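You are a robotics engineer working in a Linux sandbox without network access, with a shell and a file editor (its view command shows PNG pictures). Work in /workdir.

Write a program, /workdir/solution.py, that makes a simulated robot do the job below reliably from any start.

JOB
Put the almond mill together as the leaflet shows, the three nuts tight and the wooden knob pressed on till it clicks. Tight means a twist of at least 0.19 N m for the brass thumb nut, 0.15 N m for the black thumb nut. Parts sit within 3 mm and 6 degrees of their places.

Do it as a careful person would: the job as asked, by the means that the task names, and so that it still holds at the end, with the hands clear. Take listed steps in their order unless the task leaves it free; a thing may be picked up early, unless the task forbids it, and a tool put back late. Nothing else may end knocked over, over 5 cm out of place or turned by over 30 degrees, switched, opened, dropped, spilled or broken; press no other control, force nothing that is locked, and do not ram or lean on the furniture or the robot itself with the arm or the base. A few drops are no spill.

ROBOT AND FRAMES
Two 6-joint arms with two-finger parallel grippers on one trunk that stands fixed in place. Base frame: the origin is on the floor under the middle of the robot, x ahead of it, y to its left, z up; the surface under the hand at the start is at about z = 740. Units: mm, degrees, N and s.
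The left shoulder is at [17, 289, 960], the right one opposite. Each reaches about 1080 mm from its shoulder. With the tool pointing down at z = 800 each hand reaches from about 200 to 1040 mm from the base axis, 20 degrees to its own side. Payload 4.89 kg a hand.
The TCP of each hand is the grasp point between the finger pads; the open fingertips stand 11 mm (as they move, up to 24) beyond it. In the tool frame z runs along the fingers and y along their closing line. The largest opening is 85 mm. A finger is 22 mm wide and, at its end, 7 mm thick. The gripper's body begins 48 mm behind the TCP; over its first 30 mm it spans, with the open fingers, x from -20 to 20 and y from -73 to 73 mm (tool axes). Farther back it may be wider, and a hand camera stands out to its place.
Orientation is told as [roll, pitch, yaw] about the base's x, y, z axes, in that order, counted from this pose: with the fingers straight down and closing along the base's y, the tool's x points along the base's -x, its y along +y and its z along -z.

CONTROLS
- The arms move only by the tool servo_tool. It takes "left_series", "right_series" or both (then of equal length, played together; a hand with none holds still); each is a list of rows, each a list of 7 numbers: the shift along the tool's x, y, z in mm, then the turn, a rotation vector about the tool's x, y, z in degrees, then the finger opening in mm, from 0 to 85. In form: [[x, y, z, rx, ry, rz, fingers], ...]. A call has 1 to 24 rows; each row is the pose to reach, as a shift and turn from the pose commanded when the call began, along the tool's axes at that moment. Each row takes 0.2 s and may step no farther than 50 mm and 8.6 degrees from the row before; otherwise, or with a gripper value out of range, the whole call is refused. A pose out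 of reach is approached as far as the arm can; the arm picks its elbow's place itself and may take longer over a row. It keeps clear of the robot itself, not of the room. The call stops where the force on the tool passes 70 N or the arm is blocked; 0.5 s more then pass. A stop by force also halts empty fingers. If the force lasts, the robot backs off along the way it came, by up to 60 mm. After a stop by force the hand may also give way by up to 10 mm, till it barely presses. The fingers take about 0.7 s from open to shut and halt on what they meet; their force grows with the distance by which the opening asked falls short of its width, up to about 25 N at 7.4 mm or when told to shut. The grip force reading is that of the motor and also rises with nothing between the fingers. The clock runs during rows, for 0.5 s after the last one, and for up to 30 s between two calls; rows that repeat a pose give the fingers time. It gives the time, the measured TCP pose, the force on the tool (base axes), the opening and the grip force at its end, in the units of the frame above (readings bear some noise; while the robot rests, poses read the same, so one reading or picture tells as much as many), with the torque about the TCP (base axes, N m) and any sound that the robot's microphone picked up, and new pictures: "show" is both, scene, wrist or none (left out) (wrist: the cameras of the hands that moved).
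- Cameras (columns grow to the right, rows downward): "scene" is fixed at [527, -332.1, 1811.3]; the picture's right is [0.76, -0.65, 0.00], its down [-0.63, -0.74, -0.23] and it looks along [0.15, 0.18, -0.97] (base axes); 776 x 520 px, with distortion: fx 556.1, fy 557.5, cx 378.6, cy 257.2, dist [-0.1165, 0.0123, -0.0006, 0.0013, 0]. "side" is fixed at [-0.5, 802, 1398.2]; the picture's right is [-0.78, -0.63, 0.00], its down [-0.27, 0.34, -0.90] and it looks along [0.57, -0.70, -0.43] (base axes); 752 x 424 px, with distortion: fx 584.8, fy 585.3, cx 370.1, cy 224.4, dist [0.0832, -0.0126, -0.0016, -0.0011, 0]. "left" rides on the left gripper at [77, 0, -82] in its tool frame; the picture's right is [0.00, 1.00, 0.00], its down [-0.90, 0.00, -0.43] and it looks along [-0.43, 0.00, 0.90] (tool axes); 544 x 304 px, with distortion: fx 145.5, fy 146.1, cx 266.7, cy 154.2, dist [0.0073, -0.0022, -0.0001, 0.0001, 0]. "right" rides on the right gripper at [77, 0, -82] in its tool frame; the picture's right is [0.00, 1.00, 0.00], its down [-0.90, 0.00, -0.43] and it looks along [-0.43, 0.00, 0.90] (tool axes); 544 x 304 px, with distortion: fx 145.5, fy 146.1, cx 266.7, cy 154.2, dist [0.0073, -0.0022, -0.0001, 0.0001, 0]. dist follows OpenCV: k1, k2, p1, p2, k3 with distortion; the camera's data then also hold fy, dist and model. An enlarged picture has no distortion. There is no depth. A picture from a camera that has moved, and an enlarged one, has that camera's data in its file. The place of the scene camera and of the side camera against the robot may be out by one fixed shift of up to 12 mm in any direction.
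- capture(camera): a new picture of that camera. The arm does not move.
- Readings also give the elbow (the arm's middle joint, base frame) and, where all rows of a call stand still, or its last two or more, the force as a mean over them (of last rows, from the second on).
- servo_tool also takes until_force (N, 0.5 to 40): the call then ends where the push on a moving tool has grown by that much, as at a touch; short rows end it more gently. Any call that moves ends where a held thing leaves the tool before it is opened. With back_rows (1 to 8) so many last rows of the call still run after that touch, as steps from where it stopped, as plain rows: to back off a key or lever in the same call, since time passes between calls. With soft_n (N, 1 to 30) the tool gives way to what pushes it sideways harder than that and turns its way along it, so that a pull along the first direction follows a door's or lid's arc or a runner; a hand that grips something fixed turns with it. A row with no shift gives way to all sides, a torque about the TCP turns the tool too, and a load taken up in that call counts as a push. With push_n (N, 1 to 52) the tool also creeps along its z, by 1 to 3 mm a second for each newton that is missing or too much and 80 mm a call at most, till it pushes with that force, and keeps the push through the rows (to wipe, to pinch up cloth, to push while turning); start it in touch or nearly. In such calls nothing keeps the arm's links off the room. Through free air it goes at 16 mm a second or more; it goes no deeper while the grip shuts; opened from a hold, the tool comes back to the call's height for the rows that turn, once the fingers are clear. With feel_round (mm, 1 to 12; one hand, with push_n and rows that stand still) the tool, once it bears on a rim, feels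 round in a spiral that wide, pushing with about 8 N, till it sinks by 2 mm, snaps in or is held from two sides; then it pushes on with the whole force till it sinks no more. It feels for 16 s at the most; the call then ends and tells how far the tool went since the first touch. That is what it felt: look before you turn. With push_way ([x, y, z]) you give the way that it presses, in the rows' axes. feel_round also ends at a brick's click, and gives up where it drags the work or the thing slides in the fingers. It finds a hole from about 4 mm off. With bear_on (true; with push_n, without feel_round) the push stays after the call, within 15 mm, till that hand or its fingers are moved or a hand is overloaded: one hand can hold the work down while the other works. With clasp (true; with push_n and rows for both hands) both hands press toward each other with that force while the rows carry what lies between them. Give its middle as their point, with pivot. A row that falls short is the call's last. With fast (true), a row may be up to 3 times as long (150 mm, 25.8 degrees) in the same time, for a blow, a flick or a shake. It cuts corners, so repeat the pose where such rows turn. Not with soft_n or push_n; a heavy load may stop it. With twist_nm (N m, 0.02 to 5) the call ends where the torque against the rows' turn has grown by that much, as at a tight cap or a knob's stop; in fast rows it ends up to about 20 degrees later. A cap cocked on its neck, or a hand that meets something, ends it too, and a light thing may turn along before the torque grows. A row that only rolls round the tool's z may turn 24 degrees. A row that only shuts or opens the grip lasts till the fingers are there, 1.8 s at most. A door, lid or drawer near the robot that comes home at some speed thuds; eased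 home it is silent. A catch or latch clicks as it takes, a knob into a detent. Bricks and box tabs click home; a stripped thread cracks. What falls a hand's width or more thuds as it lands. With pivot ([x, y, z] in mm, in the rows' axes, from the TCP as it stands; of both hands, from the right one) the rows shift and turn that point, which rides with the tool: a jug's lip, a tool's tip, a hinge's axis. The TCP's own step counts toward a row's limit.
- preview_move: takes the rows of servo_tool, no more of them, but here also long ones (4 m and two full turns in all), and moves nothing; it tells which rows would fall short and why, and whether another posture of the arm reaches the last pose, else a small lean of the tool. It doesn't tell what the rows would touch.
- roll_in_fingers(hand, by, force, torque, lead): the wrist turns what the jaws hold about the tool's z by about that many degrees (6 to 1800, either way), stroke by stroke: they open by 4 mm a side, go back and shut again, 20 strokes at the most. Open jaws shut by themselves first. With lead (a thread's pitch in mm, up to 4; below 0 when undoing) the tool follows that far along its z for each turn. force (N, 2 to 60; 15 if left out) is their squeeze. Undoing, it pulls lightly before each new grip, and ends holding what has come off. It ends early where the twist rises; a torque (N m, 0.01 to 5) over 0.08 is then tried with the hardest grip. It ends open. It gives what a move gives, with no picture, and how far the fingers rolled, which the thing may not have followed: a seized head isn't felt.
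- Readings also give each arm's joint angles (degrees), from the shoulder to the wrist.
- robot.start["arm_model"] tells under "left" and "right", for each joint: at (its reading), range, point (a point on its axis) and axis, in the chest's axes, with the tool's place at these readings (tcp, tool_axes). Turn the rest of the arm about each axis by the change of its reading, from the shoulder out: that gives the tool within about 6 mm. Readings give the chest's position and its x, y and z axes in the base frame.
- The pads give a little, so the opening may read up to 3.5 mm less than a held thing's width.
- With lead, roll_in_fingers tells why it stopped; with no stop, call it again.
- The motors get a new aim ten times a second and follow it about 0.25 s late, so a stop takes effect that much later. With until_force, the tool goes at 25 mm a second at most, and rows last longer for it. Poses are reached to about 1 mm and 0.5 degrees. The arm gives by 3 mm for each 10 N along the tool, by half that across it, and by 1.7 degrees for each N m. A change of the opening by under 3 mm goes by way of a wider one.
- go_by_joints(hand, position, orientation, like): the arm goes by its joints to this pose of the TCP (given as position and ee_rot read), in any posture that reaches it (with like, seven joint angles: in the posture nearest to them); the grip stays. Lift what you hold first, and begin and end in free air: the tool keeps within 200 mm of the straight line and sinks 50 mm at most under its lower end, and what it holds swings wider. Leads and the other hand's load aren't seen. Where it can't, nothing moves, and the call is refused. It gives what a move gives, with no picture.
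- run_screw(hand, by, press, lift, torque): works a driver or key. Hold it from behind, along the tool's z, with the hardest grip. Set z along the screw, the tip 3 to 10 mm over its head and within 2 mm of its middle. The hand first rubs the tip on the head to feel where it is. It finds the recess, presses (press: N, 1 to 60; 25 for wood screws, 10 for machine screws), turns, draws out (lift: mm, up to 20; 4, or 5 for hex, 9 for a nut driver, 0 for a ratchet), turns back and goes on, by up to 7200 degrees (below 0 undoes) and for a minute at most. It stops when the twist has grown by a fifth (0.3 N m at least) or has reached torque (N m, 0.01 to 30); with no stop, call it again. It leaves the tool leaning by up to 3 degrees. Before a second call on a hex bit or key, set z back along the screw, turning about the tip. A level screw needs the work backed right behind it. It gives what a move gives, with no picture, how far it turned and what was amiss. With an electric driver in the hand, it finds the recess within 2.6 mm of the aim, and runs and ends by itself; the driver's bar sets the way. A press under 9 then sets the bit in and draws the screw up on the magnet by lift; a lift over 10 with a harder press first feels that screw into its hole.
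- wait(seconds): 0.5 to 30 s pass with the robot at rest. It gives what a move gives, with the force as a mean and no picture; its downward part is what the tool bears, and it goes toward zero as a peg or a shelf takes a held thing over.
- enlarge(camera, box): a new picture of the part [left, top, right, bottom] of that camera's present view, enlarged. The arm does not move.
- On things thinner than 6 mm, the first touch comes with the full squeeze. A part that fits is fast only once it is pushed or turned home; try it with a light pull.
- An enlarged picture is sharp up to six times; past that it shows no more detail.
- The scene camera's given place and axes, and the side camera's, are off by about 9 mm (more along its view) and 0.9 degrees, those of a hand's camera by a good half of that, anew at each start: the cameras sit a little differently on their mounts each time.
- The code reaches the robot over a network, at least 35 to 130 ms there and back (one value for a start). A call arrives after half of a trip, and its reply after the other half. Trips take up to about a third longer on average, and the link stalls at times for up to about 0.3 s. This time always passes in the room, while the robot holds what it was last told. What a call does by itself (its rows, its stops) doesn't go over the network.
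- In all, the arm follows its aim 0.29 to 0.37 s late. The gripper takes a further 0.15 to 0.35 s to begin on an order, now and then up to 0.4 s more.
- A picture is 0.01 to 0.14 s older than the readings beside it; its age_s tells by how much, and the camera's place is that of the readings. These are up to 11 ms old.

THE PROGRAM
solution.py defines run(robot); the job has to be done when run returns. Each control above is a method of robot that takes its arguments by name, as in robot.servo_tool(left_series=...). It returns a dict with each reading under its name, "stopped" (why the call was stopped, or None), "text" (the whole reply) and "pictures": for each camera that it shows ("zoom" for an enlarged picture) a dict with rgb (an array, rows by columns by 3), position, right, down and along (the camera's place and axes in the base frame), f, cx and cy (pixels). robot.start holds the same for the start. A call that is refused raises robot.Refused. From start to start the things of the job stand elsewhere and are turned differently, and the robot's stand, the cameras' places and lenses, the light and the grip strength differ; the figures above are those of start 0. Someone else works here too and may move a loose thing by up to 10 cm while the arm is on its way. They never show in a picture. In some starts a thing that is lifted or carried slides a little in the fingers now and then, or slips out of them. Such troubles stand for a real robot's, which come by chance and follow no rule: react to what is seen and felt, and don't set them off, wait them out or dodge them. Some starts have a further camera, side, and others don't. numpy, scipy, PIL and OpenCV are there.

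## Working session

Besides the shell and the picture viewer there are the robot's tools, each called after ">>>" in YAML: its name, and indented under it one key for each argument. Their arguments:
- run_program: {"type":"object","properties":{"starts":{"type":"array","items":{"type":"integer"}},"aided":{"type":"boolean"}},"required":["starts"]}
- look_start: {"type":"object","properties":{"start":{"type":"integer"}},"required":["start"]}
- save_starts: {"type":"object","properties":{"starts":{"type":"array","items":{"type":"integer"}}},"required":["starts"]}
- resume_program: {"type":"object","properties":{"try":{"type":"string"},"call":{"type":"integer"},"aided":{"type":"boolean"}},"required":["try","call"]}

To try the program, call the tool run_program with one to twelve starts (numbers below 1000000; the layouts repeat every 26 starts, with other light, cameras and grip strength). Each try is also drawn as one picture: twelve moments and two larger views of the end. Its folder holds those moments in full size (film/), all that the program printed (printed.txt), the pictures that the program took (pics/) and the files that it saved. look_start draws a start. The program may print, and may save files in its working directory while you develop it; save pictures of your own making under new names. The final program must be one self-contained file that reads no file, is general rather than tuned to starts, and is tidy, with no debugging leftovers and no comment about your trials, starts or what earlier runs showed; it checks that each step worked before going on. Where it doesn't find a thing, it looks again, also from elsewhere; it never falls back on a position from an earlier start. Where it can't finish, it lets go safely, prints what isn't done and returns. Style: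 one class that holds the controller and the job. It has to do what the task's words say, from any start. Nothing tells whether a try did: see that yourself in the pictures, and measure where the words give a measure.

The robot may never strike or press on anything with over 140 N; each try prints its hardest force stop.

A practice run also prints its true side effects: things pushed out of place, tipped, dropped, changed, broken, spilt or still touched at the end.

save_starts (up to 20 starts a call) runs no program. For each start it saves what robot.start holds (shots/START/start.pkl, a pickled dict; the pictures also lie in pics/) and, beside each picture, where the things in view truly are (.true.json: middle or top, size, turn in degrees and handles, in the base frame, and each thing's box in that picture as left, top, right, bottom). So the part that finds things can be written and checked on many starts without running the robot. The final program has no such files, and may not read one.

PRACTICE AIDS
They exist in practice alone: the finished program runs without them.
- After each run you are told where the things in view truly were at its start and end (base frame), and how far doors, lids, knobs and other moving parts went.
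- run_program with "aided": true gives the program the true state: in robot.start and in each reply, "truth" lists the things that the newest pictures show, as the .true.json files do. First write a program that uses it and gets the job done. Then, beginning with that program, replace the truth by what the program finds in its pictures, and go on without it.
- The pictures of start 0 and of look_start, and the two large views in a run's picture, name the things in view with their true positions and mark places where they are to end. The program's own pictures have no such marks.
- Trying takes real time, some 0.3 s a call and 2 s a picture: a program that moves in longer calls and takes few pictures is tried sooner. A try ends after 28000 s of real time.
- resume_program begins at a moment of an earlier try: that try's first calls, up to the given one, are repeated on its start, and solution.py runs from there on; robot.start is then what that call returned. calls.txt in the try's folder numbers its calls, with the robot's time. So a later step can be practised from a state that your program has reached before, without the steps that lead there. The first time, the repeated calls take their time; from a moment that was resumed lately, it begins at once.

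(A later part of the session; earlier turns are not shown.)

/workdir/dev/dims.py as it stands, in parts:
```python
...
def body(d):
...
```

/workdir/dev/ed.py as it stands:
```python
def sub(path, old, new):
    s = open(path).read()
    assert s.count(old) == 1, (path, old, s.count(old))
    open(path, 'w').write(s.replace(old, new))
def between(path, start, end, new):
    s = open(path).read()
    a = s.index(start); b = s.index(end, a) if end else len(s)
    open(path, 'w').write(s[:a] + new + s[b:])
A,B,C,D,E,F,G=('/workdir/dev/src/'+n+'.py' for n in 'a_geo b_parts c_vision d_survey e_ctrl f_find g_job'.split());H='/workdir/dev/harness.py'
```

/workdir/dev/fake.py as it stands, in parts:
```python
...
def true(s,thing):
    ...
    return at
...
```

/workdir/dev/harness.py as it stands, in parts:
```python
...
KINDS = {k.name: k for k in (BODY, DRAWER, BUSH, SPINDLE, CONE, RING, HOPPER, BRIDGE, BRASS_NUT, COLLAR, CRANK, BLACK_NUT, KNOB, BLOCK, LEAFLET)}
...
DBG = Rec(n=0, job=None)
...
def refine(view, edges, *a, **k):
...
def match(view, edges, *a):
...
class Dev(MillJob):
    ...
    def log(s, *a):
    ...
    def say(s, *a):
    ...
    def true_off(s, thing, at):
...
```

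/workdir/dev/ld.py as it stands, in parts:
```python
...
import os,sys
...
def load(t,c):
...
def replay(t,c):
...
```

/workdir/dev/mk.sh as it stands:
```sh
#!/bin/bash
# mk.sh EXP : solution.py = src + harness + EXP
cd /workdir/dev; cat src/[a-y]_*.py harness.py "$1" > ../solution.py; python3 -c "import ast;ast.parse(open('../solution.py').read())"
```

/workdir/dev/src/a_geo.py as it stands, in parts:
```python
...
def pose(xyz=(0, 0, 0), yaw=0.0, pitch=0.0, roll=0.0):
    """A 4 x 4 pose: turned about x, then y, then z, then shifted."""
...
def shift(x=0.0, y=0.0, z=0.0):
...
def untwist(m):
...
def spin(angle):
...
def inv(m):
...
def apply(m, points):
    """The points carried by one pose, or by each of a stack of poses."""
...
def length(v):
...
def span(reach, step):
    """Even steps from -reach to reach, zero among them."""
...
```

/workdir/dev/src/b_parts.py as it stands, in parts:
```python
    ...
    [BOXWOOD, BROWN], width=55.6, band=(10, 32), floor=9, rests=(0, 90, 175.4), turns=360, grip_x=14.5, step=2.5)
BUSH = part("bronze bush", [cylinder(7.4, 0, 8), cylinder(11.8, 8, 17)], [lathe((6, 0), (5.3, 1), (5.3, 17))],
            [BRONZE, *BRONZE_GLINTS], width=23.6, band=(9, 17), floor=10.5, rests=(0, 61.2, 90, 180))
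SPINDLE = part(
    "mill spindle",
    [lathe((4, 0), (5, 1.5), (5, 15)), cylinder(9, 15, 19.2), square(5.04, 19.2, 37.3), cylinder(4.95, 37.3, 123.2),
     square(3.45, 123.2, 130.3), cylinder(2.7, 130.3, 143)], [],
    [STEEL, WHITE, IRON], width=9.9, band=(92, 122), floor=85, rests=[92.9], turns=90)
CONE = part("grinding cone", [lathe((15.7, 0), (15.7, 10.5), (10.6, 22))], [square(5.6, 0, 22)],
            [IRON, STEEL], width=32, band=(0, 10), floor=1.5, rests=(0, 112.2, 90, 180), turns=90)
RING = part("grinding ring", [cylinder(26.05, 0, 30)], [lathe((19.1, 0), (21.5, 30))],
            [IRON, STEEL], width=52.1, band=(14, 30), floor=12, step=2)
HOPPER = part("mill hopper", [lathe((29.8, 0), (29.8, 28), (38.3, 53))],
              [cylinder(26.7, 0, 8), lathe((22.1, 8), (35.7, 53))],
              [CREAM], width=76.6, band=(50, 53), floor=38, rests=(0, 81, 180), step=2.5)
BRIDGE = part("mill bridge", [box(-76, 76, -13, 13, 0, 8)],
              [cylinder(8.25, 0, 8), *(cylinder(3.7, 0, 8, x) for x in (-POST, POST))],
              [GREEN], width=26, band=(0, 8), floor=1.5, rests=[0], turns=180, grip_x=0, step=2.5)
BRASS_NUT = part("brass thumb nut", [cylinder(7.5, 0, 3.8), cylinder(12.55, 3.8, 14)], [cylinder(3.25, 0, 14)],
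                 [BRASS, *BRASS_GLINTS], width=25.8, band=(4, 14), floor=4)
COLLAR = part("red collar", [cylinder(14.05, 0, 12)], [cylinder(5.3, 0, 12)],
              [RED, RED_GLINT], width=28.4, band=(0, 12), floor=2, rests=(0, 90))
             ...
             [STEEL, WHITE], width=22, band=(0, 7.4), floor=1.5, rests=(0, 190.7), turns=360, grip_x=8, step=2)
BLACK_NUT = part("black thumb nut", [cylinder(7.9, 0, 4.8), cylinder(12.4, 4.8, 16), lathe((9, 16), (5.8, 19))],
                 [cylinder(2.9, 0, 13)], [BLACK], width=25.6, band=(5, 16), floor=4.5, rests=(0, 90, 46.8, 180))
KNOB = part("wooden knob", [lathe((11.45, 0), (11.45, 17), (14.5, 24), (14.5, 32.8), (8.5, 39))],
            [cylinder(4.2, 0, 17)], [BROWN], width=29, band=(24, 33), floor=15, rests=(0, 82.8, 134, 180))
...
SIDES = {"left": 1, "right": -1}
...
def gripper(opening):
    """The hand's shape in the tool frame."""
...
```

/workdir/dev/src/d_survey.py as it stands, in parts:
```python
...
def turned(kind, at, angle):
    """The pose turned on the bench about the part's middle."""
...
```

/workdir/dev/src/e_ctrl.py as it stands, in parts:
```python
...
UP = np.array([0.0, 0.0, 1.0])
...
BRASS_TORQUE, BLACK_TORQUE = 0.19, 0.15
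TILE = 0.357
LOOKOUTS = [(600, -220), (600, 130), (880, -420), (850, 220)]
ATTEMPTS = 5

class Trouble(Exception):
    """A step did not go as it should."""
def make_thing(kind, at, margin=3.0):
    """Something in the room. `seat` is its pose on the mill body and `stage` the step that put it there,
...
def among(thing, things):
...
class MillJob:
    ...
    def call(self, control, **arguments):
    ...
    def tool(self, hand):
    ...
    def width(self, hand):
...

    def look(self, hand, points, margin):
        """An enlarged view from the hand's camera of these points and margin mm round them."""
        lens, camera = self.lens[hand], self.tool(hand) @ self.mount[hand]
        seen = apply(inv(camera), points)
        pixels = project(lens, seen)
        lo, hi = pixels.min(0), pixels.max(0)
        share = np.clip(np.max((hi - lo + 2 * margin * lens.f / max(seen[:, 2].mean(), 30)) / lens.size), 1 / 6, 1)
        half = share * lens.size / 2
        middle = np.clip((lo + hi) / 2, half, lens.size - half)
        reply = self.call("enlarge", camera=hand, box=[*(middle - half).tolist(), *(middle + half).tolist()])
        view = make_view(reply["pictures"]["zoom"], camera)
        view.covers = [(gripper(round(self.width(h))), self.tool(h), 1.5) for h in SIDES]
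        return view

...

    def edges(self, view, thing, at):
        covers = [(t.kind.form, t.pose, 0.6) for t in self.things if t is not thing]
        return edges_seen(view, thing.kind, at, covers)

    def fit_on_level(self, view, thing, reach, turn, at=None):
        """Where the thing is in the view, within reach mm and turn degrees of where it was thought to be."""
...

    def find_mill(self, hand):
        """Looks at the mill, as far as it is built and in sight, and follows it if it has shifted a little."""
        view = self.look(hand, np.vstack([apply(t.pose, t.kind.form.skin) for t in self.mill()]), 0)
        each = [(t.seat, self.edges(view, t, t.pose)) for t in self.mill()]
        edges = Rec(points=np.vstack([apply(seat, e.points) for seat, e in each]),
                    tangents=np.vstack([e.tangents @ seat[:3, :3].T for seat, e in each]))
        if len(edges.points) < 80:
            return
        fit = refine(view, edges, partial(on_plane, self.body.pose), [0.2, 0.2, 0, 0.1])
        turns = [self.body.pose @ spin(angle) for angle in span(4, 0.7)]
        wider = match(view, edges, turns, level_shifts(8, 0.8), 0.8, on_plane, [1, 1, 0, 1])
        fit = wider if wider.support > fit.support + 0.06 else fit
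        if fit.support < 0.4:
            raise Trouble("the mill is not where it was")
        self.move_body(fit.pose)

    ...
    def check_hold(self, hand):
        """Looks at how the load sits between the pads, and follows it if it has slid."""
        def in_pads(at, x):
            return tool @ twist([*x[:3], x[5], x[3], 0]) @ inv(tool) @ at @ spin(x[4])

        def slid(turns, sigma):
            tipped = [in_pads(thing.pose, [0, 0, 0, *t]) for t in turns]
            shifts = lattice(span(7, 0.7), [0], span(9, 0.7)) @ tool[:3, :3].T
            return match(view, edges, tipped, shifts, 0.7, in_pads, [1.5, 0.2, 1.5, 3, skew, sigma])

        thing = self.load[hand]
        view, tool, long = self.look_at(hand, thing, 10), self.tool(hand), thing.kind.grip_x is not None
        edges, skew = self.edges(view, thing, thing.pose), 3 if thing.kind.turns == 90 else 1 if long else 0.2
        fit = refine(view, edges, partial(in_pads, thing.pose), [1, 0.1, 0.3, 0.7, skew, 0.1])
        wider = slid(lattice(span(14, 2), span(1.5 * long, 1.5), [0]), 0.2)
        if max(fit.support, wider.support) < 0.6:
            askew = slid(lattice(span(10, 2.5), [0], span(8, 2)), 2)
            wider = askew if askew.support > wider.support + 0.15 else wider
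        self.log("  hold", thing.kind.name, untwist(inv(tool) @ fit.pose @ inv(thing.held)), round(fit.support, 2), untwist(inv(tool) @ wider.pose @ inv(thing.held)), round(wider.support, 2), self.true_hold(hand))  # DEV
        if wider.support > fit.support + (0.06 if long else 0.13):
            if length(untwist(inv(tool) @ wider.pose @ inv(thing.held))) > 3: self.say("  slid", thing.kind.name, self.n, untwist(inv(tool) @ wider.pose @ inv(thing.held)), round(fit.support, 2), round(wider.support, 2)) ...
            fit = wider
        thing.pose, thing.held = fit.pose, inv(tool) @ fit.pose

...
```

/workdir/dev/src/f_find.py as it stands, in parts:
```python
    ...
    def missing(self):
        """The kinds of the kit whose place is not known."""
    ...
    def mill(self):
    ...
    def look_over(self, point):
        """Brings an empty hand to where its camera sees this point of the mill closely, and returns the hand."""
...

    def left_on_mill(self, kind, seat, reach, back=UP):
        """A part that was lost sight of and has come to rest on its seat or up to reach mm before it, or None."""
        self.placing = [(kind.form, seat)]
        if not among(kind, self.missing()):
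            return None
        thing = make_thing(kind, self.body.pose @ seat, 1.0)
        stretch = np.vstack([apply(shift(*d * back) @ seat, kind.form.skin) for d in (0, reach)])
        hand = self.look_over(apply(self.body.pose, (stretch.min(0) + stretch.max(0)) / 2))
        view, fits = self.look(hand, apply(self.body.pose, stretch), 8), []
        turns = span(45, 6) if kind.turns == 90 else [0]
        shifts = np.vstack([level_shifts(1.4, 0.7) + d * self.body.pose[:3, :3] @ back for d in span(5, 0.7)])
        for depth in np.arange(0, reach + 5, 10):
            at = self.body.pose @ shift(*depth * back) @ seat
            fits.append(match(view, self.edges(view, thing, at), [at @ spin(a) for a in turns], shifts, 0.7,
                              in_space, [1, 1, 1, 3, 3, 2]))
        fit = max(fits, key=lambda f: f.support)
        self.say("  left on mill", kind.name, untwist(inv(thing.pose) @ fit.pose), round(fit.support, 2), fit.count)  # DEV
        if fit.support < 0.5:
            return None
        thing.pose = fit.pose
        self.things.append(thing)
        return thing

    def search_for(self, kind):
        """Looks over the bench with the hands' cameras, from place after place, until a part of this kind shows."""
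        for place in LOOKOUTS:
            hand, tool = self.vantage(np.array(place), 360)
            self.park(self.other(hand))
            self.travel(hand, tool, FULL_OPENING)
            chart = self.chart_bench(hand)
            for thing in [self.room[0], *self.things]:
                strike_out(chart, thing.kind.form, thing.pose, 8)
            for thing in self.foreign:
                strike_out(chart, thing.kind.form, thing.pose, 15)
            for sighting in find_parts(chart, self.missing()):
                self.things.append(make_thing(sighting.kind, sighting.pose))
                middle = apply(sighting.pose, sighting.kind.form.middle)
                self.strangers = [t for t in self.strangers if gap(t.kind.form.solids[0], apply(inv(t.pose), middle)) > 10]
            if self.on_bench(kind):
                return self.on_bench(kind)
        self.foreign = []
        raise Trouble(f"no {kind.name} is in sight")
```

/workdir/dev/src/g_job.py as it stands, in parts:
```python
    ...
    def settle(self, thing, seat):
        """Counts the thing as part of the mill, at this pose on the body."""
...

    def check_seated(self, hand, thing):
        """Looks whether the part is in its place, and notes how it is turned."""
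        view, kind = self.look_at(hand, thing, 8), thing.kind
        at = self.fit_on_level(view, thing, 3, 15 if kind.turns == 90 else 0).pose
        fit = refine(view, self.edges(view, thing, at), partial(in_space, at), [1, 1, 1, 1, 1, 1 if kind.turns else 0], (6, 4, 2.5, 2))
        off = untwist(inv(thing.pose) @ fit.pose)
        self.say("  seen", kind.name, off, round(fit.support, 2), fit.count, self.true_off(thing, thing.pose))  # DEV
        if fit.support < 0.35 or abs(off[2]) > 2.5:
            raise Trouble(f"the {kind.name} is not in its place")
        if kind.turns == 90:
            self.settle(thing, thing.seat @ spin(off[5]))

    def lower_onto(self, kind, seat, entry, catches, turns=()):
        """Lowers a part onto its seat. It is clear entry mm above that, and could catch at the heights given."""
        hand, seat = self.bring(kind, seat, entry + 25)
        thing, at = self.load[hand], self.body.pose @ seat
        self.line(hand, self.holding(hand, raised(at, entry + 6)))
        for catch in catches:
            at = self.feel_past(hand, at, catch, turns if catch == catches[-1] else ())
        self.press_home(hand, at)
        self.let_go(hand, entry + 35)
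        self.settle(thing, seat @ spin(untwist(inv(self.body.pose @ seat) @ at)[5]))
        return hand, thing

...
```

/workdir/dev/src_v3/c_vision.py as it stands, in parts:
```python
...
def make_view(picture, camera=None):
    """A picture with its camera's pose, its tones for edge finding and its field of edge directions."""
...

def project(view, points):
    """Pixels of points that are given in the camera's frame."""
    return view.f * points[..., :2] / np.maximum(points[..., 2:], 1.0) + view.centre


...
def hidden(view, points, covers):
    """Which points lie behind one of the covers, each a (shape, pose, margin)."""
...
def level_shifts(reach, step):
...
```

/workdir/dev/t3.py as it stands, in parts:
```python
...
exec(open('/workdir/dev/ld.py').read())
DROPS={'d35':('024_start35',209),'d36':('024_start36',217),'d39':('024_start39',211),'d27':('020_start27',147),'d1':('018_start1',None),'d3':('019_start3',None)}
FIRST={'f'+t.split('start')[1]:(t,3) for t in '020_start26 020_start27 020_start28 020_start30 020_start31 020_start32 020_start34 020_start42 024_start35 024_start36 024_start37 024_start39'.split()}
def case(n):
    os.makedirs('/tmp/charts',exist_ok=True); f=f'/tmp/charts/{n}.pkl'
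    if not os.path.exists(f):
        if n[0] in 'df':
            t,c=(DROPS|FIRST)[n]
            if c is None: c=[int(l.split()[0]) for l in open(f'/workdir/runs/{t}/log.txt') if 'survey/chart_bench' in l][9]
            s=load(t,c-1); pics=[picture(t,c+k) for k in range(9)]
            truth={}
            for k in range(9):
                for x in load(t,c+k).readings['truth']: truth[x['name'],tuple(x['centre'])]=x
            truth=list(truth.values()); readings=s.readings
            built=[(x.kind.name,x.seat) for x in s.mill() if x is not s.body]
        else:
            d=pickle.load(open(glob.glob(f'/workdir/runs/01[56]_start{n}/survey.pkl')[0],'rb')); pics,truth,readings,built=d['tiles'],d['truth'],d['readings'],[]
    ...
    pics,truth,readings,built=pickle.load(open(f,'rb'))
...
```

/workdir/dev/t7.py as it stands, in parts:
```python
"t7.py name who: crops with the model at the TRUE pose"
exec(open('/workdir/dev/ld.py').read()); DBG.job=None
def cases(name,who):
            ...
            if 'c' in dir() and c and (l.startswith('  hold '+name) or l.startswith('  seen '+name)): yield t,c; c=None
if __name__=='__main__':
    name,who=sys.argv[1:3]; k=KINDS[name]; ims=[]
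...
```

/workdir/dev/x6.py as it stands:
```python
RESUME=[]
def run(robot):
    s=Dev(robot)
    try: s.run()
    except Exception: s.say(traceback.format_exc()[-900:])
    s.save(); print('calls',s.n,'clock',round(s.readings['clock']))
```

View /workdir/dev/a.png

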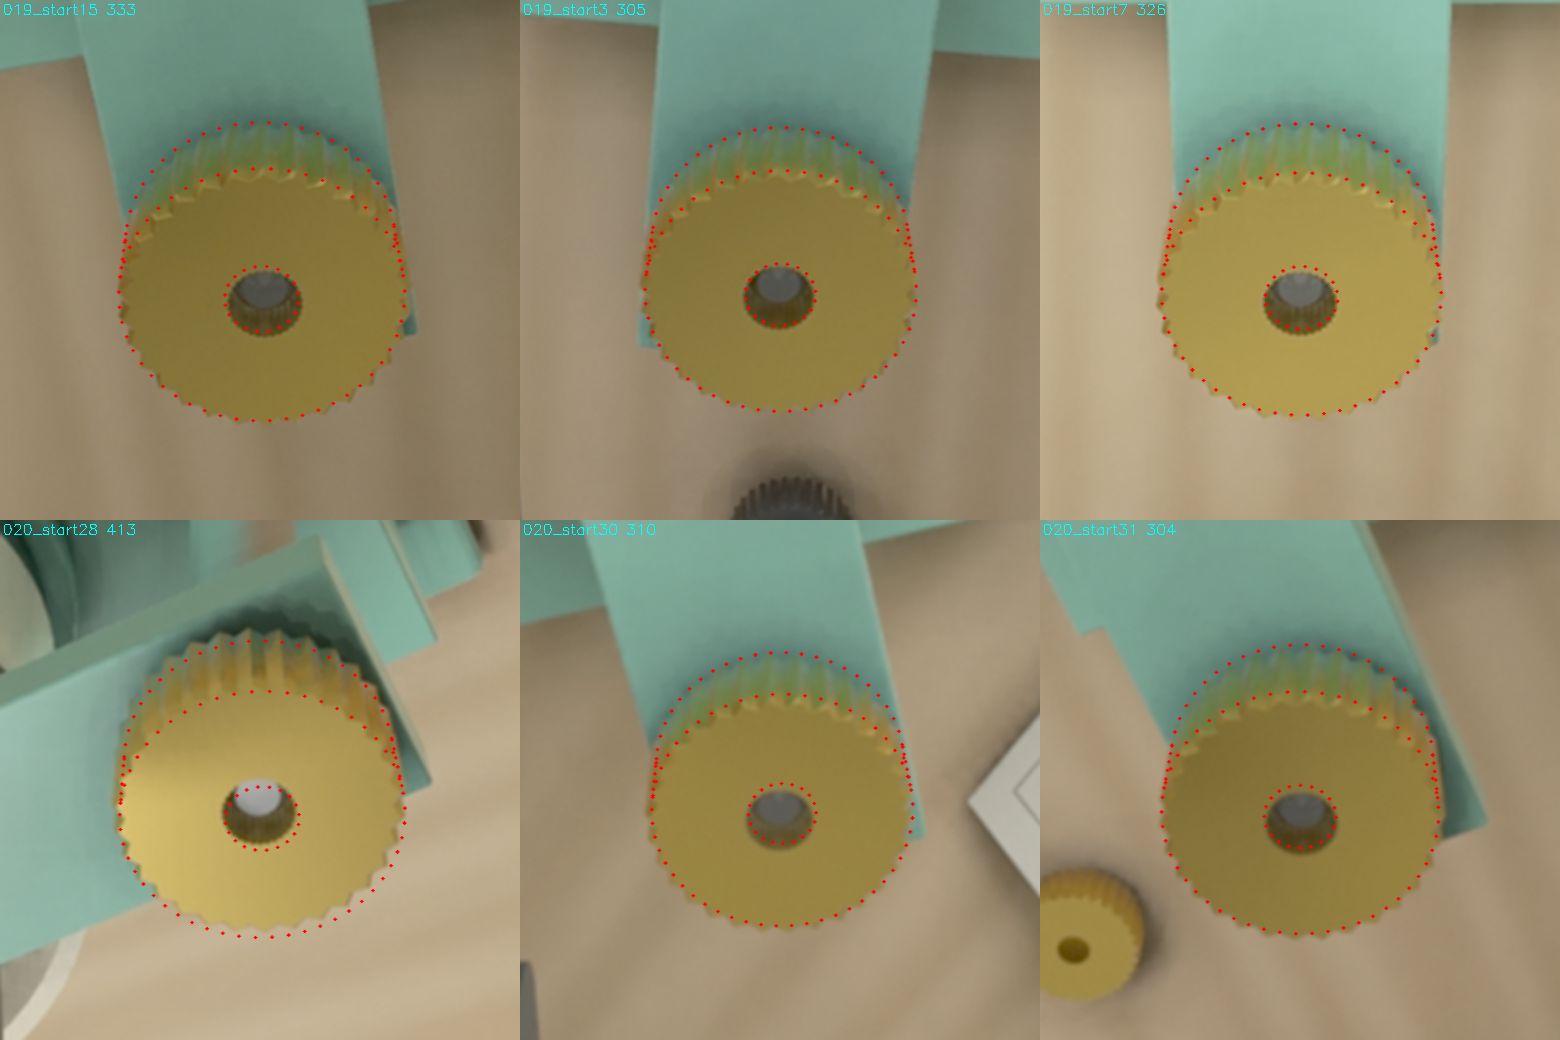

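```bash
cd /workdir/dev; export OMP_NUM_THREADS=1; python3 - <<'EOF'
import json,glob
out=[]
for n in range(20):
    T={}
    for f in glob.glob(f'/workdir/shots/{n}/pics/*.true.json'):
        d=json.load(open(f)); d=d if isinstance(d,list) else d.get('things',d)
        for t in d: T[t['name']]=t
    try: out.append(round((T['mill spindle']['yaw']-T['parts block']['yaw']+45)%90-45))
    except KeyError: out.append(None)
print(out)
EOF
cat > /tmp/e.py <<'EOF'
import sys; sys.path.insert(0,'/workdir/dev')
from ed import *
sub(C,'def project(','''def shrunk(picture, k):
    return dict(picture, rgb=cv2.resize(np.asarray(picture["rgb"], np.float32), None, fx=k, fy=k, interpolation=cv2.INTER_AREA),
                f=k * picture["f"], cx=k * (picture["cx"] + 0.5) - 0.5, cy=k * (picture["cy"] + 0.5) - 0.5)


def project(''')
between(E,'    def look(self','    def edges(','''    def look(self, hand, points, margin, finest=np.inf):
        """An enlarged view from the hand's camera of these points and margin mm round them, in finest pixels a mm at most."""
        lens, camera = self.lens[hand], self.tool(hand) @ self.mount[hand]
        seen = apply(inv(camera), points)
        pixels, distance = project(lens, seen), max(seen[:, 2].mean(), 30)
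        lo, hi = pixels.min(0), pixels.max(0)
        share = np.clip(np.max((hi - lo + 2 * margin * lens.f / distance) / lens.size), 1 / 6, 1)
        half = share * lens.size / 2
        middle = np.clip((lo + hi) / 2, half, lens.size - half)
        picture = self.call("enlarge", camera=hand, box=[*(middle - half).tolist(), *(middle + half).tolist()])["pictures"]["zoom"]
        view = make_view(shrunk(picture, min(1.0, finest * distance / picture["f"])), camera)
        view.covers = [(gripper(round(self.width(h))), self.tool(h), 1.5) for h in SIDES]
        return view

    def look_at(self, hand, thing, margin, finest=np.inf):
        return self.look(hand, apply(thing.pose, thing.kind.form.skin), margin, finest)

''')
sub(E,'''        view, tool, long = self.look_at(hand, thing, 10), self.tool(hand)''','''        view, tool, long = self.look_at(hand, thing, 10, KNURL_BLUR), self.tool(hand)''')
sub(E,'TILE = 0.357\n','TILE = 0.357\nKNURL_BLUR = 2.6\n')
sub(E,'''    def find_mill(self, hand):
        """Looks at the mill, as far as it is built and in sight, and follows it if it has shifted a little."""
        view = self.look(hand, np.vstack([apply(t.pose, t.kind.form.skin) for t in self.mill()]), 0)
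        each = [(t.seat, self.edges(view, t, t.pose)) for t in self.mill()]
        edges = Rec(points=np.vstack([apply(seat, e.points) for seat, e in each]),
                    tangents=np.vstack([e.tangents @ seat[:3, :3].T for seat, e in each]))
''','''    def mill_edges(self, view):
        """The edges of the mill as far as it is built, in the body's frame."""
        each = [(t.seat, self.edges(view, t, t.pose)) for t in self.mill()]
        return Rec(points=np.vstack([apply(seat, e.points) for seat, e in each]),
                   tangents=np.vstack([e.tangents @ seat[:3, :3].T for seat, e in each]))

    def find_mill(self, hand):
        """Looks at the mill, as far as it is in sight, and follows it if it has shifted a little."""
        view = self.look(hand, np.vstack([apply(t.pose, t.kind.form.skin) for t in self.mill()]), 0)
        edges = self.mill_edges(view)
''')
between(F,'    def left_on_mill','    def search_for','''    def shows_through(self, view, kind, at):
        """How well those of the mill's edges are seen that a part at this pose would hide."""
        edges = self.mill_edges(view)
        behind = hidden(view, apply(self.body.pose, edges.points), [(kind.form, at, -1.0)])
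        edges = Rec(points=edges.points[behind], tangents=edges.tangents[behind])
        return refine(view, edges, partial(on_plane, self.body.pose), [0.4, 0.4, 0.1, 0.1]).support

    def fit_on_way(self, view, thing, seat, reach, back):
        """The best fit of a part on its seat or up to reach mm before it."""
        way, fits = self.body.pose[:3, :3] @ back, []
        shifts = np.vstack([level_shifts(1.4, 0.7) + d * way for d in span(5, 0.7)])
        for depth, turn in product(np.arange(4, reach + 5, 10), range(0, 90, 15 if thing.kind.turns == 90 else 90)):
            at = shift(*depth * way) @ self.body.pose @ seat @ spin(turn)
            fits.append(match(view, self.edges(view, thing, at), [at], shifts, 0.7, in_space, [1, 1, 1, 3, 3, 4]))
        return max(fits, key=lambda fit: fit.support)

    def left_on_mill(self, kind, seat, reach, back=UP):
        """A part that was lost sight of and has come to rest on its seat or up to reach mm before it, or None."""
        self.placing = [(kind.form, seat)]
        if not among(kind, self.missing()):
            return None
        thing = make_thing(kind, self.body.pose @ seat, 1.0)
        stretch = np.vstack([apply(shift(*d * back) @ seat, kind.form.skin) for d in (0, reach)])
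        hand = self.look_over(apply(self.body.pose, (stretch.min(0) + stretch.max(0)) / 2))
        view = self.look(hand, apply(self.body.pose, stretch), 8, 1.3 * KNURL_BLUR)
        fit = self.fit_on_way(view, thing, seat, reach, back)
        self.say("  left on mill", kind.name, untwist(inv(thing.pose) @ fit.pose), round(fit.support, 2), fit.count, self.shows_through(view, kind, fit.pose))  # DEV
        if fit.support < max(0.5, self.shows_through(view, kind, fit.pose) + 0.1):
            return None
        thing.pose = fit.pose
        self.things.append(thing)
        return thing

''')
EOF
python3 /tmp/e.py; ./mk.sh x6.py
cat > t8.py <<'EOF'
"t8.py: left_on_mill with the part present (its check_seated view) and absent (the view before)"
exec(open('/workdir/dev/ld.py').read()); DBG.job=None
def seen(t):
    out=[]
    for l in open(f'/workdir/runs/{t}/log.txt'):
        if ' enlarge' in l and l.split()[0].isdigit(): c=int(l.split()[0])
        if l.startswith('  seen'): out.append((l[7:l.index('[')].strip(),c))
    return out
REACH={'bronze bush':8,'mill spindle':15,'grinding cone':124,'grinding ring':137,'mill hopper':115,'mill bridge':49,'brass thumb nut':10,'red collar':32,'black thumb nut':10,'wooden knob':17}
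def test(t,c,name,seat,present):
    s=replay(t,c); k=KINDS[name]
    if present: s.things=[x for x in s.things if not(x.kind is k and x.seat is not None and length((x.seat-seat)[:3,3])<3)]
    th=make_thing(k,s.body.pose@seat,1.); view=s.look_at(s.hand,th,8,1.3*KNURL_BLUR); t0=time.time()
    f=s.fit_on_way(view,th,seat,min(REACH[name],40),UP); o=untwist(inv(th.pose)@f.pose)
    return f"{name[-9:]} {f.support:.2f}/{s.shows_through(view,k,f.pose):.2f} z{o[2]:.1f} n{f.count}"
def one(t):
    ss=seen(t); seats=[]
    for n,c in ss:
        s=load(t,c); seats.append(max([x for x in s.mill() if x.kind is KINDS[n]],key=lambda x:x.stage).seat)
    print(t,'PRESENT',[test(t,c,n,seat,True) for (n,c),seat in zip(ss,seats)],flush=True)
    print(t,'ABSENT',[test(t,ss[i][1],ss[j][0],seats[j],False) for i,j in ((1,2),(2,3),(3,4),(5,6),(5,7),(5,8),(8,9))],flush=True)
if __name__=='__main__':
    from multiprocessing import Pool
    Pool(2).map(one,['019_start3','019_start7','020_start30','020_start31'],1)
    s=replay('020_start27',157)
EOF
time python3 t8.py; grep -n "left on mill" -B12 ../runs/020_start27/log.txt | grep enlarge | cut -c1-100
```

```text
[0, 0, 0, 0, 0, 0, 0, None, 0, 0, 0, 0, 0, 0, 0, None, 0, 0, None, 0]
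019_start3 PRESENT ['onze bush 0.91/0.21 z1.2 n107', 'l spindle 0.74/0.21 z-0.9 n290', 'ding cone 0.57/0.04 z-1.1 n161', 'ding ring 0.75/0.11 z-0.1 n160', 'll hopper 0.99/0.11 z-1.7 n199', 'll bridge 0.96/0.07 z-0.8 n155', 'thumb nut 0.81/0.00 z-0.3 n110', 'thumb nut 0.77/0.00 z0.8 n110', 'onze bush 0.81/0.15 z1.0 n80', 'ed collar 0.96/0.26 z0.3 n116', 'thumb nut 0.75/0.06 z2.7 n151', 'oden knob 0.86/0.03 z-0.7 n173']
019_start7 PRESENT ['onze bush 0.93/0.25 z-0.2 n107', 'l spindle 0.83/0.14 z-0.9 n290', 'ding cone 0.56/0.06 z-1.1 n160', 'ding ring 0.74/0.21 z0.2 n160', 'll hopper 0.95/0.11 z-0.4 n220', 'll bridge 0.95/0.12 z-1.0 n154', 'thumb nut 0.84/0.00 z0.4 n110', 'thumb nut 0.84/0.00 z0.9 n110', 'onze bush 0.95/0.10 z-0.4 n78', 'ed collar 0.93/0.21 z0.8 n116', 'thumb nut 0.77/0.08 z2.7 n152', 'oden knob 0.82/0.11 z0.5 n176']
019_start3 ABSENT ['ding cone 0.49/0.86 z0.9 n149', 'ding ring 0.30/0.11 z0.2 n154', 'll hopper 0.23/0.46 z-1.0 n174', 'thumb nut 0.49/0.00 z-0.4 n80', 'thumb nut 0.46/0.75 z-1.1 n97', 'onze bush 0.46/0.78 z9.0 n81', 'ed collar 0.46/0.89 z-1.0 n116']
019_start7 ABSENT ['ding cone 0.51/0.89 z-1.1 n160', 'ding ring 0.31/0.04 z-1.0 n156', 'll hopper 0.26/0.64 z0.5 n150', 'thumb nut 0.45/0.00 z10.3 n98', 'thumb nut 0.47/0.97 z-0.9 n95', 'onze bush 0.49/0.56 z9.0 n80', 'ed collar 0.45/0.81 z1.0 n80']
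020_start31 PRESENT ['onze bush 0.88/0.33 z0.7 n108', 'l spindle 0.83/0.35 z0.0 n288', 'ding cone 0.53/0.01 z0.5 n161', 'ding ring 0.71/0.14 z-0.6 n162', 'll hopper 0.98/0.03 z-1.2 n199', 'll bridge 0.96/0.07 z1.1 n154', 'thumb nut 0.80/0.06 z3.2 n109', 'thumb nut 0.76/0.00 z0.1 n109', 'onze bush 0.91/0.10 z-0.1 n80', 'ed collar 0.96/0.25 z0.9 n113', 'thumb nut 0.71/0.12 z1.5 n151', 'oden knob 0.77/0.05 z0.3 n175']
020_start30 PRESENT ['onze bush 0.87/0.15 z1.1 n108', 'l spindle 0.78/0.15 z-0.4 n287', 'ding cone 0.55/0.18 z10.9 n130', 'ding ring 0.89/0.14 z-0.1 n147', 'll hopper 1.00/0.06 z-1.0 n199', 'll bridge 0.97/0.02 z-0.1 n154', 'thumb nut 0.84/0.00 z-0.4 n110', 'thumb nut 0.76/0.00 z0.3 n110', 'onze bush 0.96/0.21 z2.3 n81', 'ed collar 0.89/0.12 z2.6 n116', 'thumb nut 0.77/0.12 z0.8 n151', 'oden knob 0.95/0.11 z-0.0 n172']
020_start31 ABSENT ['ding cone 0.42/0.85 z-0.9 n158', 'ding ring 0.28/0.18 z-1.0 n154', 'll hopper 0.22/0.44 z-0.9 n174', 'thumb nut 0.35/0.00 z2.1 n88', 'thumb nut 0.42/0.75 z-0.9 n96', 'onze bush 0.40/0.81 z8.4 n80', 'ed collar 0.31/0.35 z-0.9 n113']
020_start30 ABSENT ['ding cone 0.39/0.62 z15.3 n150', 'ding ring 0.51/0.50 z39.3 n199', 'll hopper 0.23/0.75 z9.1 n120', 'thumb nut 0.52/0.79 z1.0 n98', 'thumb nut 0.42/0.00 z15.3 n98', 'onze bush 0.38/0.83 z9.1 n80', 'ed collar 0.41/0.57 z1.5 n116']
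real	0m20.054s
user	0m36.912s
sys	0m0.935s
```

```bash
cd /workdir/dev; export OMP_NUM_THREADS=1; cat > /tmp/e.py <<'EOF'
import sys; sys.path.insert(0,'/workdir/dev')
from ed import *
between(F,'    def fit_on_way','    def left_on_mill','''    def fit_on_way(self, view, thing, seat, reach, back):
        """The fit of a part on its seat or, where that is clearly better, up to reach mm before it."""
        def best(depths, play):
            shifts = np.vstack([level_shifts(1.4, 0.7) + d * way for d in span(play, 0.7)])
            poses = [shift(*depth * way) @ self.body.pose @ seat @ spin(turn) for depth, turn in product(depths, turns)]
            return max((match(view, self.edges(view, thing, at), [at], shifts, 0.7, in_space, [1, 1, 0.5, 3, 3, 4])
                        for at in poses), key=lambda fit: fit.support)

        way, turns = self.body.pose[:3, :3] @ back, range(0, 90, 15 if thing.kind.turns == 90 else 90)
        seated, short = best([0], 0), best(np.arange(5, reach + 5, 10), 5)
        return short if short.support > seated.support + 0.06 else seated

''')
sub(F,"kind, fit.pose) + 0.1):","kind, fit.pose) + 0.25):")
between(G,'    def check_seated','    def lower_onto','''    def check_seated(self, hand, thing):
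        """Looks whether the part is in its place, and notes how the spindle's squares are turned."""
        def fit_turned(angle):
            at = self.fit_on_level(view, thing, 3, 6 * (kind.turns == 90), thing.pose @ spin(angle)).pose
            sigma = [1, 1, 1, 1, 1, 2 * bool(kind.turns)]
            return refine(view, self.edges(view, thing, at), partial(in_space, at), sigma, (6, 4, 2.5, 2))

        kind = thing.kind
        view = self.look_at(hand, thing, 8, 1.5 * KNURL_BLUR)
        fit = max(map(fit_turned, range(0, 90, 10 if kind is SPINDLE else 90)), key=lambda fit: fit.support)
        off = untwist(inv(thing.pose) @ fit.pose)
        self.say("  seen", kind.name, off, round(fit.support, 2), fit.count, self.true_off(thing, thing.pose))  # DEV
        if fit.support < 0.35 or abs(off[2]) > 2.5:
            raise Trouble(f"the {kind.name} is not in its place")
        if kind is SPINDLE:
            self.settle(thing, thing.seat @ spin(off[5]))

''')
EOF
python3 /tmp/e.py; ./mk.sh x6.py
cat > t9.py <<'EOF'
"t9.py: replays check_seated"
exec(open('/workdir/dev/t8.py').read().split('REACH=')[0])
def one(t):
    out=[]
    for n,c in seen(t):
        for turn in (0,25,43) if 'spindle' in n else (0,):
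            s=replay(t,c); k=KINDS[n]; th=max([x for x in s.mill() if x.kind is k],key=lambda x:x.stage); s.settle(th,th.seat@spin(turn))
            s.readings['truth']=load(t,c).readings['truth']; logs=[]; s.say=lambda *a:logs.append(a)
            try: s.check_seated(s.hand,th)
            except Trouble: out.append('TROUBLE')
            out.append(f"{n[-5:]} {logs[0][3]:.2f} z{logs[0][2][2]:.1f}"+(' '+s.true_off(th,th.pose).split('] ')[1][:7] if 'spindle' in n else ''))
    print(t,' | '.join(out),flush=True)
if __name__=='__main__':
    from multiprocessing import Pool
    Pool(2).map(one,['019_start3','019_start7','019_start15','020_start26','020_start28','020_start30','020_start31','020_start34'],1)
EOF
time python3 t9.py; python3 t8.py | grep PRES
```

```text
019_start7  bush 0.99 z-0.3 | indle 0.87 z0.1 yaw -1  | indle 0.87 z0.1 yaw -0  | indle 0.87 z0.2 yaw 0 t |  cone 0.52 z0.1 |  ring 0.73 z-0.5 | opper 1.00 z-0.3 | ridge 0.95 z-0.3 | b nut 0.63 z0.0 | b nut 0.68 z0.1 |  bush 0.87 z0.2 | ollar 0.86 z-0.0 | b nut 0.73 z0.0 |  knob 0.86 z0.3
019_start3  bush 0.77 z-0.0 | indle 0.78 z0.1 yaw 3 t | indle 0.78 z0.1 yaw -2  | indle 0.77 z0.2 yaw 0 t |  cone 0.56 z-0.1 |  ring 0.73 z0.1 | opper 0.99 z-1.4 | ridge 0.96 z-0.3 | b nut 0.71 z0.1 | b nut 0.63 z-0.0 |  bush 0.87 z0.1 | ollar 0.85 z0.0 | b nut 0.68 z0.1 |  knob 0.79 z-0.1
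020_start26  bush 0.73 z-0.1 | indle 0.84 z0.2 yaw -1  | indle 0.85 z0.2 yaw -0  | indle 0.84 z0.2 yaw -2  |  cone 0.44 z-0.1 |  ring 0.75 z-0.5 | opper 1.00 z-0.7
019_start15  bush 0.96 z-0.4 | indle 0.78 z-0.0 yaw 1 t | indle 0.76 z0.1 yaw -6  | indle 0.77 z0.0 yaw 1 t |  cone 0.49 z0.1 |  ring 0.69 z-0.3 | opper 1.00 z-0.7 | ridge 0.95 z-0.2 | b nut 0.64 z-0.0 | b nut 0.59 z-0.1 |  bush 0.84 z0.2 | ollar 0.86 z0.2 | b nut 0.74 z0.1 |  knob 0.86 z0.2
020_start28  bush 0.98 z-0.5 | indle 0.81 z-0.2 yaw -2  | indle 0.81 z-0.2 yaw -2  | indle 0.81 z-0.2 yaw -1  |  cone 0.46 z0.0 |  ring 0.75 z-0.6 | opper 0.97 z-0.4 | ridge 0.94 z0.1 | b nut 0.72 z-0.0 | b nut 0.73 z-0.0 |  bush 0.87 z0.2 | ollar 0.81 z0.1 | b nut 0.87 z-0.1 |  knob 0.84 z0.2
020_start30  bush 0.72 z-0.1 | indle 0.81 z-0.1 yaw -2  | indle 0.82 z-0.1 yaw 2 t | indle 0.81 z-0.1 yaw -0  |  cone 0.50 z0.0 |  ring 0.94 z-0.3 | opper 1.00 z-0.7 | ridge 0.97 z0.1 | b nut 0.69 z0.0 | b nut 0.66 z-0.1 |  bush 0.71 z0.1 | ollar 0.75 z0.2 | b nut 0.74 z-0.1 |  knob 0.95 z0.2
020_start31  bush 0.76 z-0.0 | indle 0.82 z-0.0 yaw -1  | indle 0.82 z-0.0 yaw -2  | indle 0.83 z-0.0 yaw -2  |  cone 0.48 z-0.0 |  ring 0.70 z-0.4 | opper 1.00 z-0.9 | ridge 0.96 z0.2 | b nut 0.59 z0.0 | b nut 0.67 z-0.0 |  bush 0.92 z0.3 | ollar 0.79 z-0.0 | b nut 0.65 z0.0 |  knob 0.81 z-0.1
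020_start34  bush 0.94 z0.4 | indle 0.86 z0.0 yaw -3  | indle 0.86 z0.0 yaw -2  | indle 0.87 z0.0 yaw -2  |  cone 0.53 z-0.0 |  ring 0.74 z0.1 | opper 1.00 z-1.2 | ridge 0.96 z-0.3 | b nut 0.65 z0.2 | b nut 0.65 z-0.1 |  bush 0.92 z0.2 | ollar 0.73 z0.1 | b nut 0.71 z0.1 |  knob 0.73 z-0.3
019_start3 PRESENT ['onze bush 0.93/0.21 z-0.0 n83', 'l spindle 0.75/0.19 z0.0 n271', 'ding cone 0.59/0.04 z-0.0 n161', 'ding ring 0.74/0.11 z0.0 n152', 'll hopper 0.99/0.08 z-0.4 n144', 'll bridge 0.96/0.07 z-0.1 n151', 'thumb nut 0.81/0.00 z0.0 n110', 'thumb nut 0.75/0.00 z-0.0 n110', 'onze bush 0.95/0.15 z-0.0 n55', 'ed collar 0.94/0.25 z0.0 n116', 'thumb nut 0.77/0.06 z2.5 n151', 'oden knob 0.85/0.04 z-0.0 n148']
019_start7 PRESENT ['onze bush 0.93/0.25 z-0.2 n83', 'l spindle 0.88/0.14 z0.0 n270', 'ding cone 0.55/0.06 z0.1 n161', 'ding ring 0.77/0.21 z-0.0 n153', 'll hopper 1.00/0.13 z-0.2 n176', 'll bridge 0.94/0.12 z-0.1 n152', 'thumb nut 0.78/0.00 z0.1 n110', 'thumb nut 0.82/0.00 z0.0 n110', 'onze bush 0.94/0.10 z0.1 n53', 'ed collar 0.92/0.22 z0.1 n114', 'thumb nut 0.72/0.08 z-0.1 n152', 'oden knob 0.86/0.11 z0.1 n153']
020_start30 PRESENT ['onze bush 0.86/0.15 z-0.1 n83', 'l spindle 0.79/0.15 z-0.0 n267', 'ding cone 0.54/0.18 z-0.0 n125', 'ding ring 0.95/0.14 z-0.1 n98', 'll hopper 1.00/0.06 z-0.4 n144', 'll bridge 0.97/0.02 z0.1 n153', 'thumb nut 0.79/0.00 z-0.0 n110', 'thumb nut 0.77/0.00 z0.1 n110', 'onze bush 0.96/0.21 z2.5 n81', 'ed collar 0.89/0.12 z2.5 n117', 'thumb nut 0.74/0.12 z0.0 n151', 'oden knob 0.98/0.11 z0.1 n149']
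020_start31 PRESENT ['onze bush 0.87/0.33 z-0.1 n83', 'l spindle 0.83/0.35 z-0.1 n268', 'ding cone 0.53/0.01 z0.0 n160', 'ding ring 0.70/0.12 z0.1 n153', 'll hopper 1.00/0.04 z-0.4 n144', 'll bridge 0.95/0.07 z0.1 n152', 'thumb nut 0.81/0.06 z3.1 n109', 'thumb nut 0.76/0.00 z-0.0 n109', 'onze bush 0.94/0.10 z0.1 n52', 'ed collar 0.95/0.25 z1.8 n114', 'thumb nut 0.67/0.12 z0.0 n151', 'oden knob 0.78/0.05 z0.0 n153']
real	0m17.886s
user	0m34.380s
sys	0m0.367s
```

```bash
cd /workdir/dev; export OMP_NUM_THREADS=1; cat > /tmp/e.py <<'EOF'
import sys; sys.path.insert(0,'/workdir/dev')
from ed import *
between(F,'    def shows_through','    def fit_on_way','''    def support_needed(self, view, kind, at):
        """The support that a part at this pose needs: well over that of the mill's edges which it would hide."""
        edges = self.mill_edges(view)
        behind = hidden(view, apply(self.body.pose, edges.points), [(kind.form, at, -1.0)])
        edges = Rec(points=edges.points[behind], tangents=edges.tangents[behind])
        bare = refine(view, edges, partial(on_plane, self.body.pose), [0.4, 0.4, 0.1, 0.1])
        return max(bare.support + 0.25, 0.4 if bare.count > 25 else 0.55)

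''')
sub(F,"max(0.5, self.shows_through(view, kind, fit.pose) + 0.25):","self.support_needed(view, kind, fit.pose):")
sub(F,"self.shows_through(view, kind, fit.pose))  # DEV","self.support_needed(view, kind, fit.pose))  # DEV")
sub(G,"fit.support < 0.35 or abs(off[2]) > 2.5","fit.support < 0.3 or abs(off[2]) > 2.5")
sub('/workdir/dev/t8.py',"s.shows_through(","s.support_needed(")
EOF
python3 /tmp/e.py; ./mk.sh x6.py; python3 t8.py | sed 's/ z[-0-9.]* n[0-9]*//g'; grep -n "fell short" ../runs/020_start34/printed.txt; grep -v "^  fit" ../runs/020_start34/log.txt | awk '/slide_mill/{f=1} f&&n++<22' | cut -c1-260
```

```text
019_start3 PRESENT ['onze bush 0.93/0.55', 'l spindle 0.75/0.44', 'ding cone 0.59/0.40', 'ding ring 0.74/0.40', 'll hopper 0.99/0.40', 'll bridge 0.96/0.40', 'thumb nut 0.81/0.40', 'thumb nut 0.75/0.55', 'onze bush 0.95/0.55', 'ed collar 0.94/0.50', 'thumb nut 0.77/0.40', 'oden knob 0.85/0.40']
019_start7 PRESENT ['onze bush 0.93/0.55', 'l spindle 0.88/0.40', 'ding cone 0.55/0.40', 'ding ring 0.77/0.46', 'll hopper 1.00/0.40', 'll bridge 0.94/0.40', 'thumb nut 0.78/0.40', 'thumb nut 0.82/0.55', 'onze bush 0.94/0.55', 'ed collar 0.92/0.47', 'thumb nut 0.72/0.40', 'oden knob 0.86/0.40']
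019_start3 ABSENT ['ding cone 0.48/1.11', 'ding ring 0.28/0.40', 'll hopper 0.22/0.71', 'thumb nut 0.46/0.55', 'thumb nut 0.39/0.95', 'onze bush 0.41/1.05', 'ed collar 0.48/1.14']
019_start7 ABSENT ['ding cone 0.49/1.07', 'ding ring 0.24/0.42', 'll hopper 0.26/0.89', 'thumb nut 0.43/0.55', 'thumb nut 0.42/1.19', 'onze bush 0.49/0.81', 'ed collar 0.47/1.07']
020_start30 PRESENT ['onze bush 0.86/0.55', 'l spindle 0.79/0.40', 'ding cone 0.54/0.43', 'ding ring 0.95/0.40', 'll hopper 1.00/0.40', 'll bridge 0.97/0.40', 'thumb nut 0.79/0.40', 'thumb nut 0.77/0.40', 'onze bush 0.96/0.55', 'ed collar 0.89/0.40', 'thumb nut 0.74/0.40', 'oden knob 0.98/0.40']
020_start31 PRESENT ['onze bush 0.87/0.58', 'l spindle 0.83/0.60', 'ding cone 0.53/0.40', 'ding ring 0.70/0.40', 'll hopper 1.00/0.40', 'll bridge 0.95/0.40', 'thumb nut 0.81/0.40', 'thumb nut 0.76/0.55', 'onze bush 0.94/0.55', 'ed collar 0.95/0.50', 'thumb nut 0.67/0.40', 'oden knob 0.78/0.40']
020_start30 ABSENT ['ding cone 0.36/0.89', 'ding ring 0.58/0.93', 'll hopper 0.23/0.99', 'thumb nut 0.50/1.06', 'thumb nut 0.40/0.55', 'onze bush 0.49/1.15', 'ed collar 0.41/0.96']
020_start31 ABSENT ['ding cone 0.43/1.13', 'ding ring 0.22/0.44', 'll hopper 0.19/0.69', 'thumb nut 0.30/0.55', 'thumb nut 0.38/1.01', 'onze bush 0.45/1.07', 'ed collar 0.35/0.60']
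2:Trouble with the drawer: the right arm fell short
34 t82 ide_drawer_in/make_room_for/slide_mill/set_aside/take/travel   R [687.8, -200.4, 807.6] [0.2, -0.1, 105.0] F[0.1, 0.3, 0.5] T[0.0, 0.0, 0.02] w38.5  
35 t82 r_in/make_room_for/slide_mill/set_aside/take/find_loose/look enlarge    
36 t84 e_drawer_in/make_room_for/slide_mill/set_aside/take/close_on   R [690.6, -203.9, 783.7] [0.3, -0.1, 105.0] F[-0.7, 0.0, -0.2] T[-0.03, 0.0, -0.01] w38.5  
37 t85 er_in/make_room_for/slide_mill/set_aside/take/close_on/touch  {'until_force': 8} R [689.0, -203.5, 766.4] [0.0, 0.3, 105.0] F[-0.1, 0.9, 0.0] T[0.04, 0.02, -0.01] w38.5  
38 t86 make_room_for/slide_mill/set_aside/take/close_on/set_fingers   R [689.0, -203.5, 766.4] [-0.1, 0.3, 105.1] F[0.9, 0.4, 1.2] T[0.01, 0.03, 0.0] w26.1  
39 t87 awer/slide_drawer_in/make_room_for/slide_mill/set_aside/take   R [689.7, -202.6, 801.7] [-0.1, 0.3, 105.0] F[0.3, 0.0, -0.8] T[0.01, 0.02, 0.02] w26.1  
40 t87 r_in/make_room_for/slide_mill/set_aside/take/check_hold/look enlarge    
  hold brass thumb nut [-0.12  0.    0.   -0.    0.   -0.  ] 0.39 [-0.45  0.01 -1.36 -0.    6.41 -0.  ] 0.52 T[ 0.43 -1.08 -0.3 ] yaw -0 tilt 1
41 t90 drawer_in/make_room_for/slide_mill/set_aside/put_down/travel   R [480.1, -227.4, 809.1] [0.0, 0.3, 105.0] F[0.1, -0.3, -0.4] T[-0.01, -0.01, 0.0] w26.1  
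42 t90 /make_room_for/slide_mill/set_aside/put_down/check_hold/look enlarge    
  hold brass thumb nut [ 0.06  0.01  0.01 -0.    0.04 -0.  ] 0.31 [-0.06  0.    0.94 -0.    0.62 -0.  ] 0.55 T[ 0.11 -1.38  0.31] yaw 0 tilt 1
43 t91 /slide_drawer_in/make_room_for/slide_mill/set_aside/put_down   R [480.2, -225.2, 776.5] [-0.1, -0.4, 105.0] F[-0.1, 0.3, -0.1] T[-0.03, -0.03, -0.01] w26.1  
44 t93 _drawer_in/make_room_for/slide_mill/set_aside/put_down/touch  {'until_force': 4} R [479.4, -226.1, 766.4] [-0.1, -0.4, 105.0] F[-1.1, 0.1, 1.5] T[0.02, -0.02, -0.02] w26.1 stopped in row 4 (right hand): the force on the tool changed by as much as was as
45 t94 ke_room_for/slide_mill/set_aside/put_down/let_go/set_fingers   R [479.4, -226.0, 766.4] [-0.1, -0.4, 105.0] F[0.0, 0.3, 0.3] T[-0.04, 0.0, 0.01] w32.8  
46 t95 drawer_in/make_room_for/slide_mill/set_aside/put_down/let_go   R [479.0, -224.5, 817.8] [-0.1, -0.4, 105.0] F[-0.5, 0.2, 0.1] T[0.0, 0.0, -0.01] w32.8  
47 t100 rawer_in/make_room_for/slide_mill/set_aside/take/park/travel   R [271.1, -292.5, 1058.6] [0.2, -0.2, -0.2] F[-0.8, -0.2, -0.2] T[0.02, -0.02, -0.01] w32.8  
48 t104 ide_drawer_in/make_room_for/slide_mill/set_aside/take/travel   L [612.3, -96.7, 816.0] [0.0, 0.0, -18.6] F[0.5, 0.9, -0.2] T[-0.01, -0.01, 0.01] w44.8  
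49 t104 r_in/make_room_for/slide_mill/set_aside/take/find_loose/look enlarge    
50 t106 e_drawer_in/make_room_for/slide_mill/set_aside/take/close_on   L [610.6, -97.2, 790.1] [0.0, 0.0, -20.6] F[0.1, -0.7, 0.0] T[-0.01, 0.0, 0.0] w44.2  
51 t108 er_in/make_room_for/slide_mill/set_aside/take/close_on/touch  {'until_force': 8} L [610.5, -95.9, 766.6] [0.0, 0.0, -21.1] F[-0.1, 0.3, 0.7] T[0.04, 0.02, 0.0] w44.2  
52 t110 make_room_for/slide_mill/set_aside/take/close_on/set_fingers   L [610.3, -96.0, 766.7] [0.1, 0.0, -21.1] F[-1.1, -0.8, 2.0] T[0.05, 0.02, 0.03] w32.8  
53 t111 awer/slide_drawer_in/make_room_for/slide_mill/set_aside/take   L [611.5, -95.8, 800.6] [0.0, 0.0, -21.1] F[0.0, 0.3, -1.5] T[0.0, 0.04, 0.03] w32.8  
```

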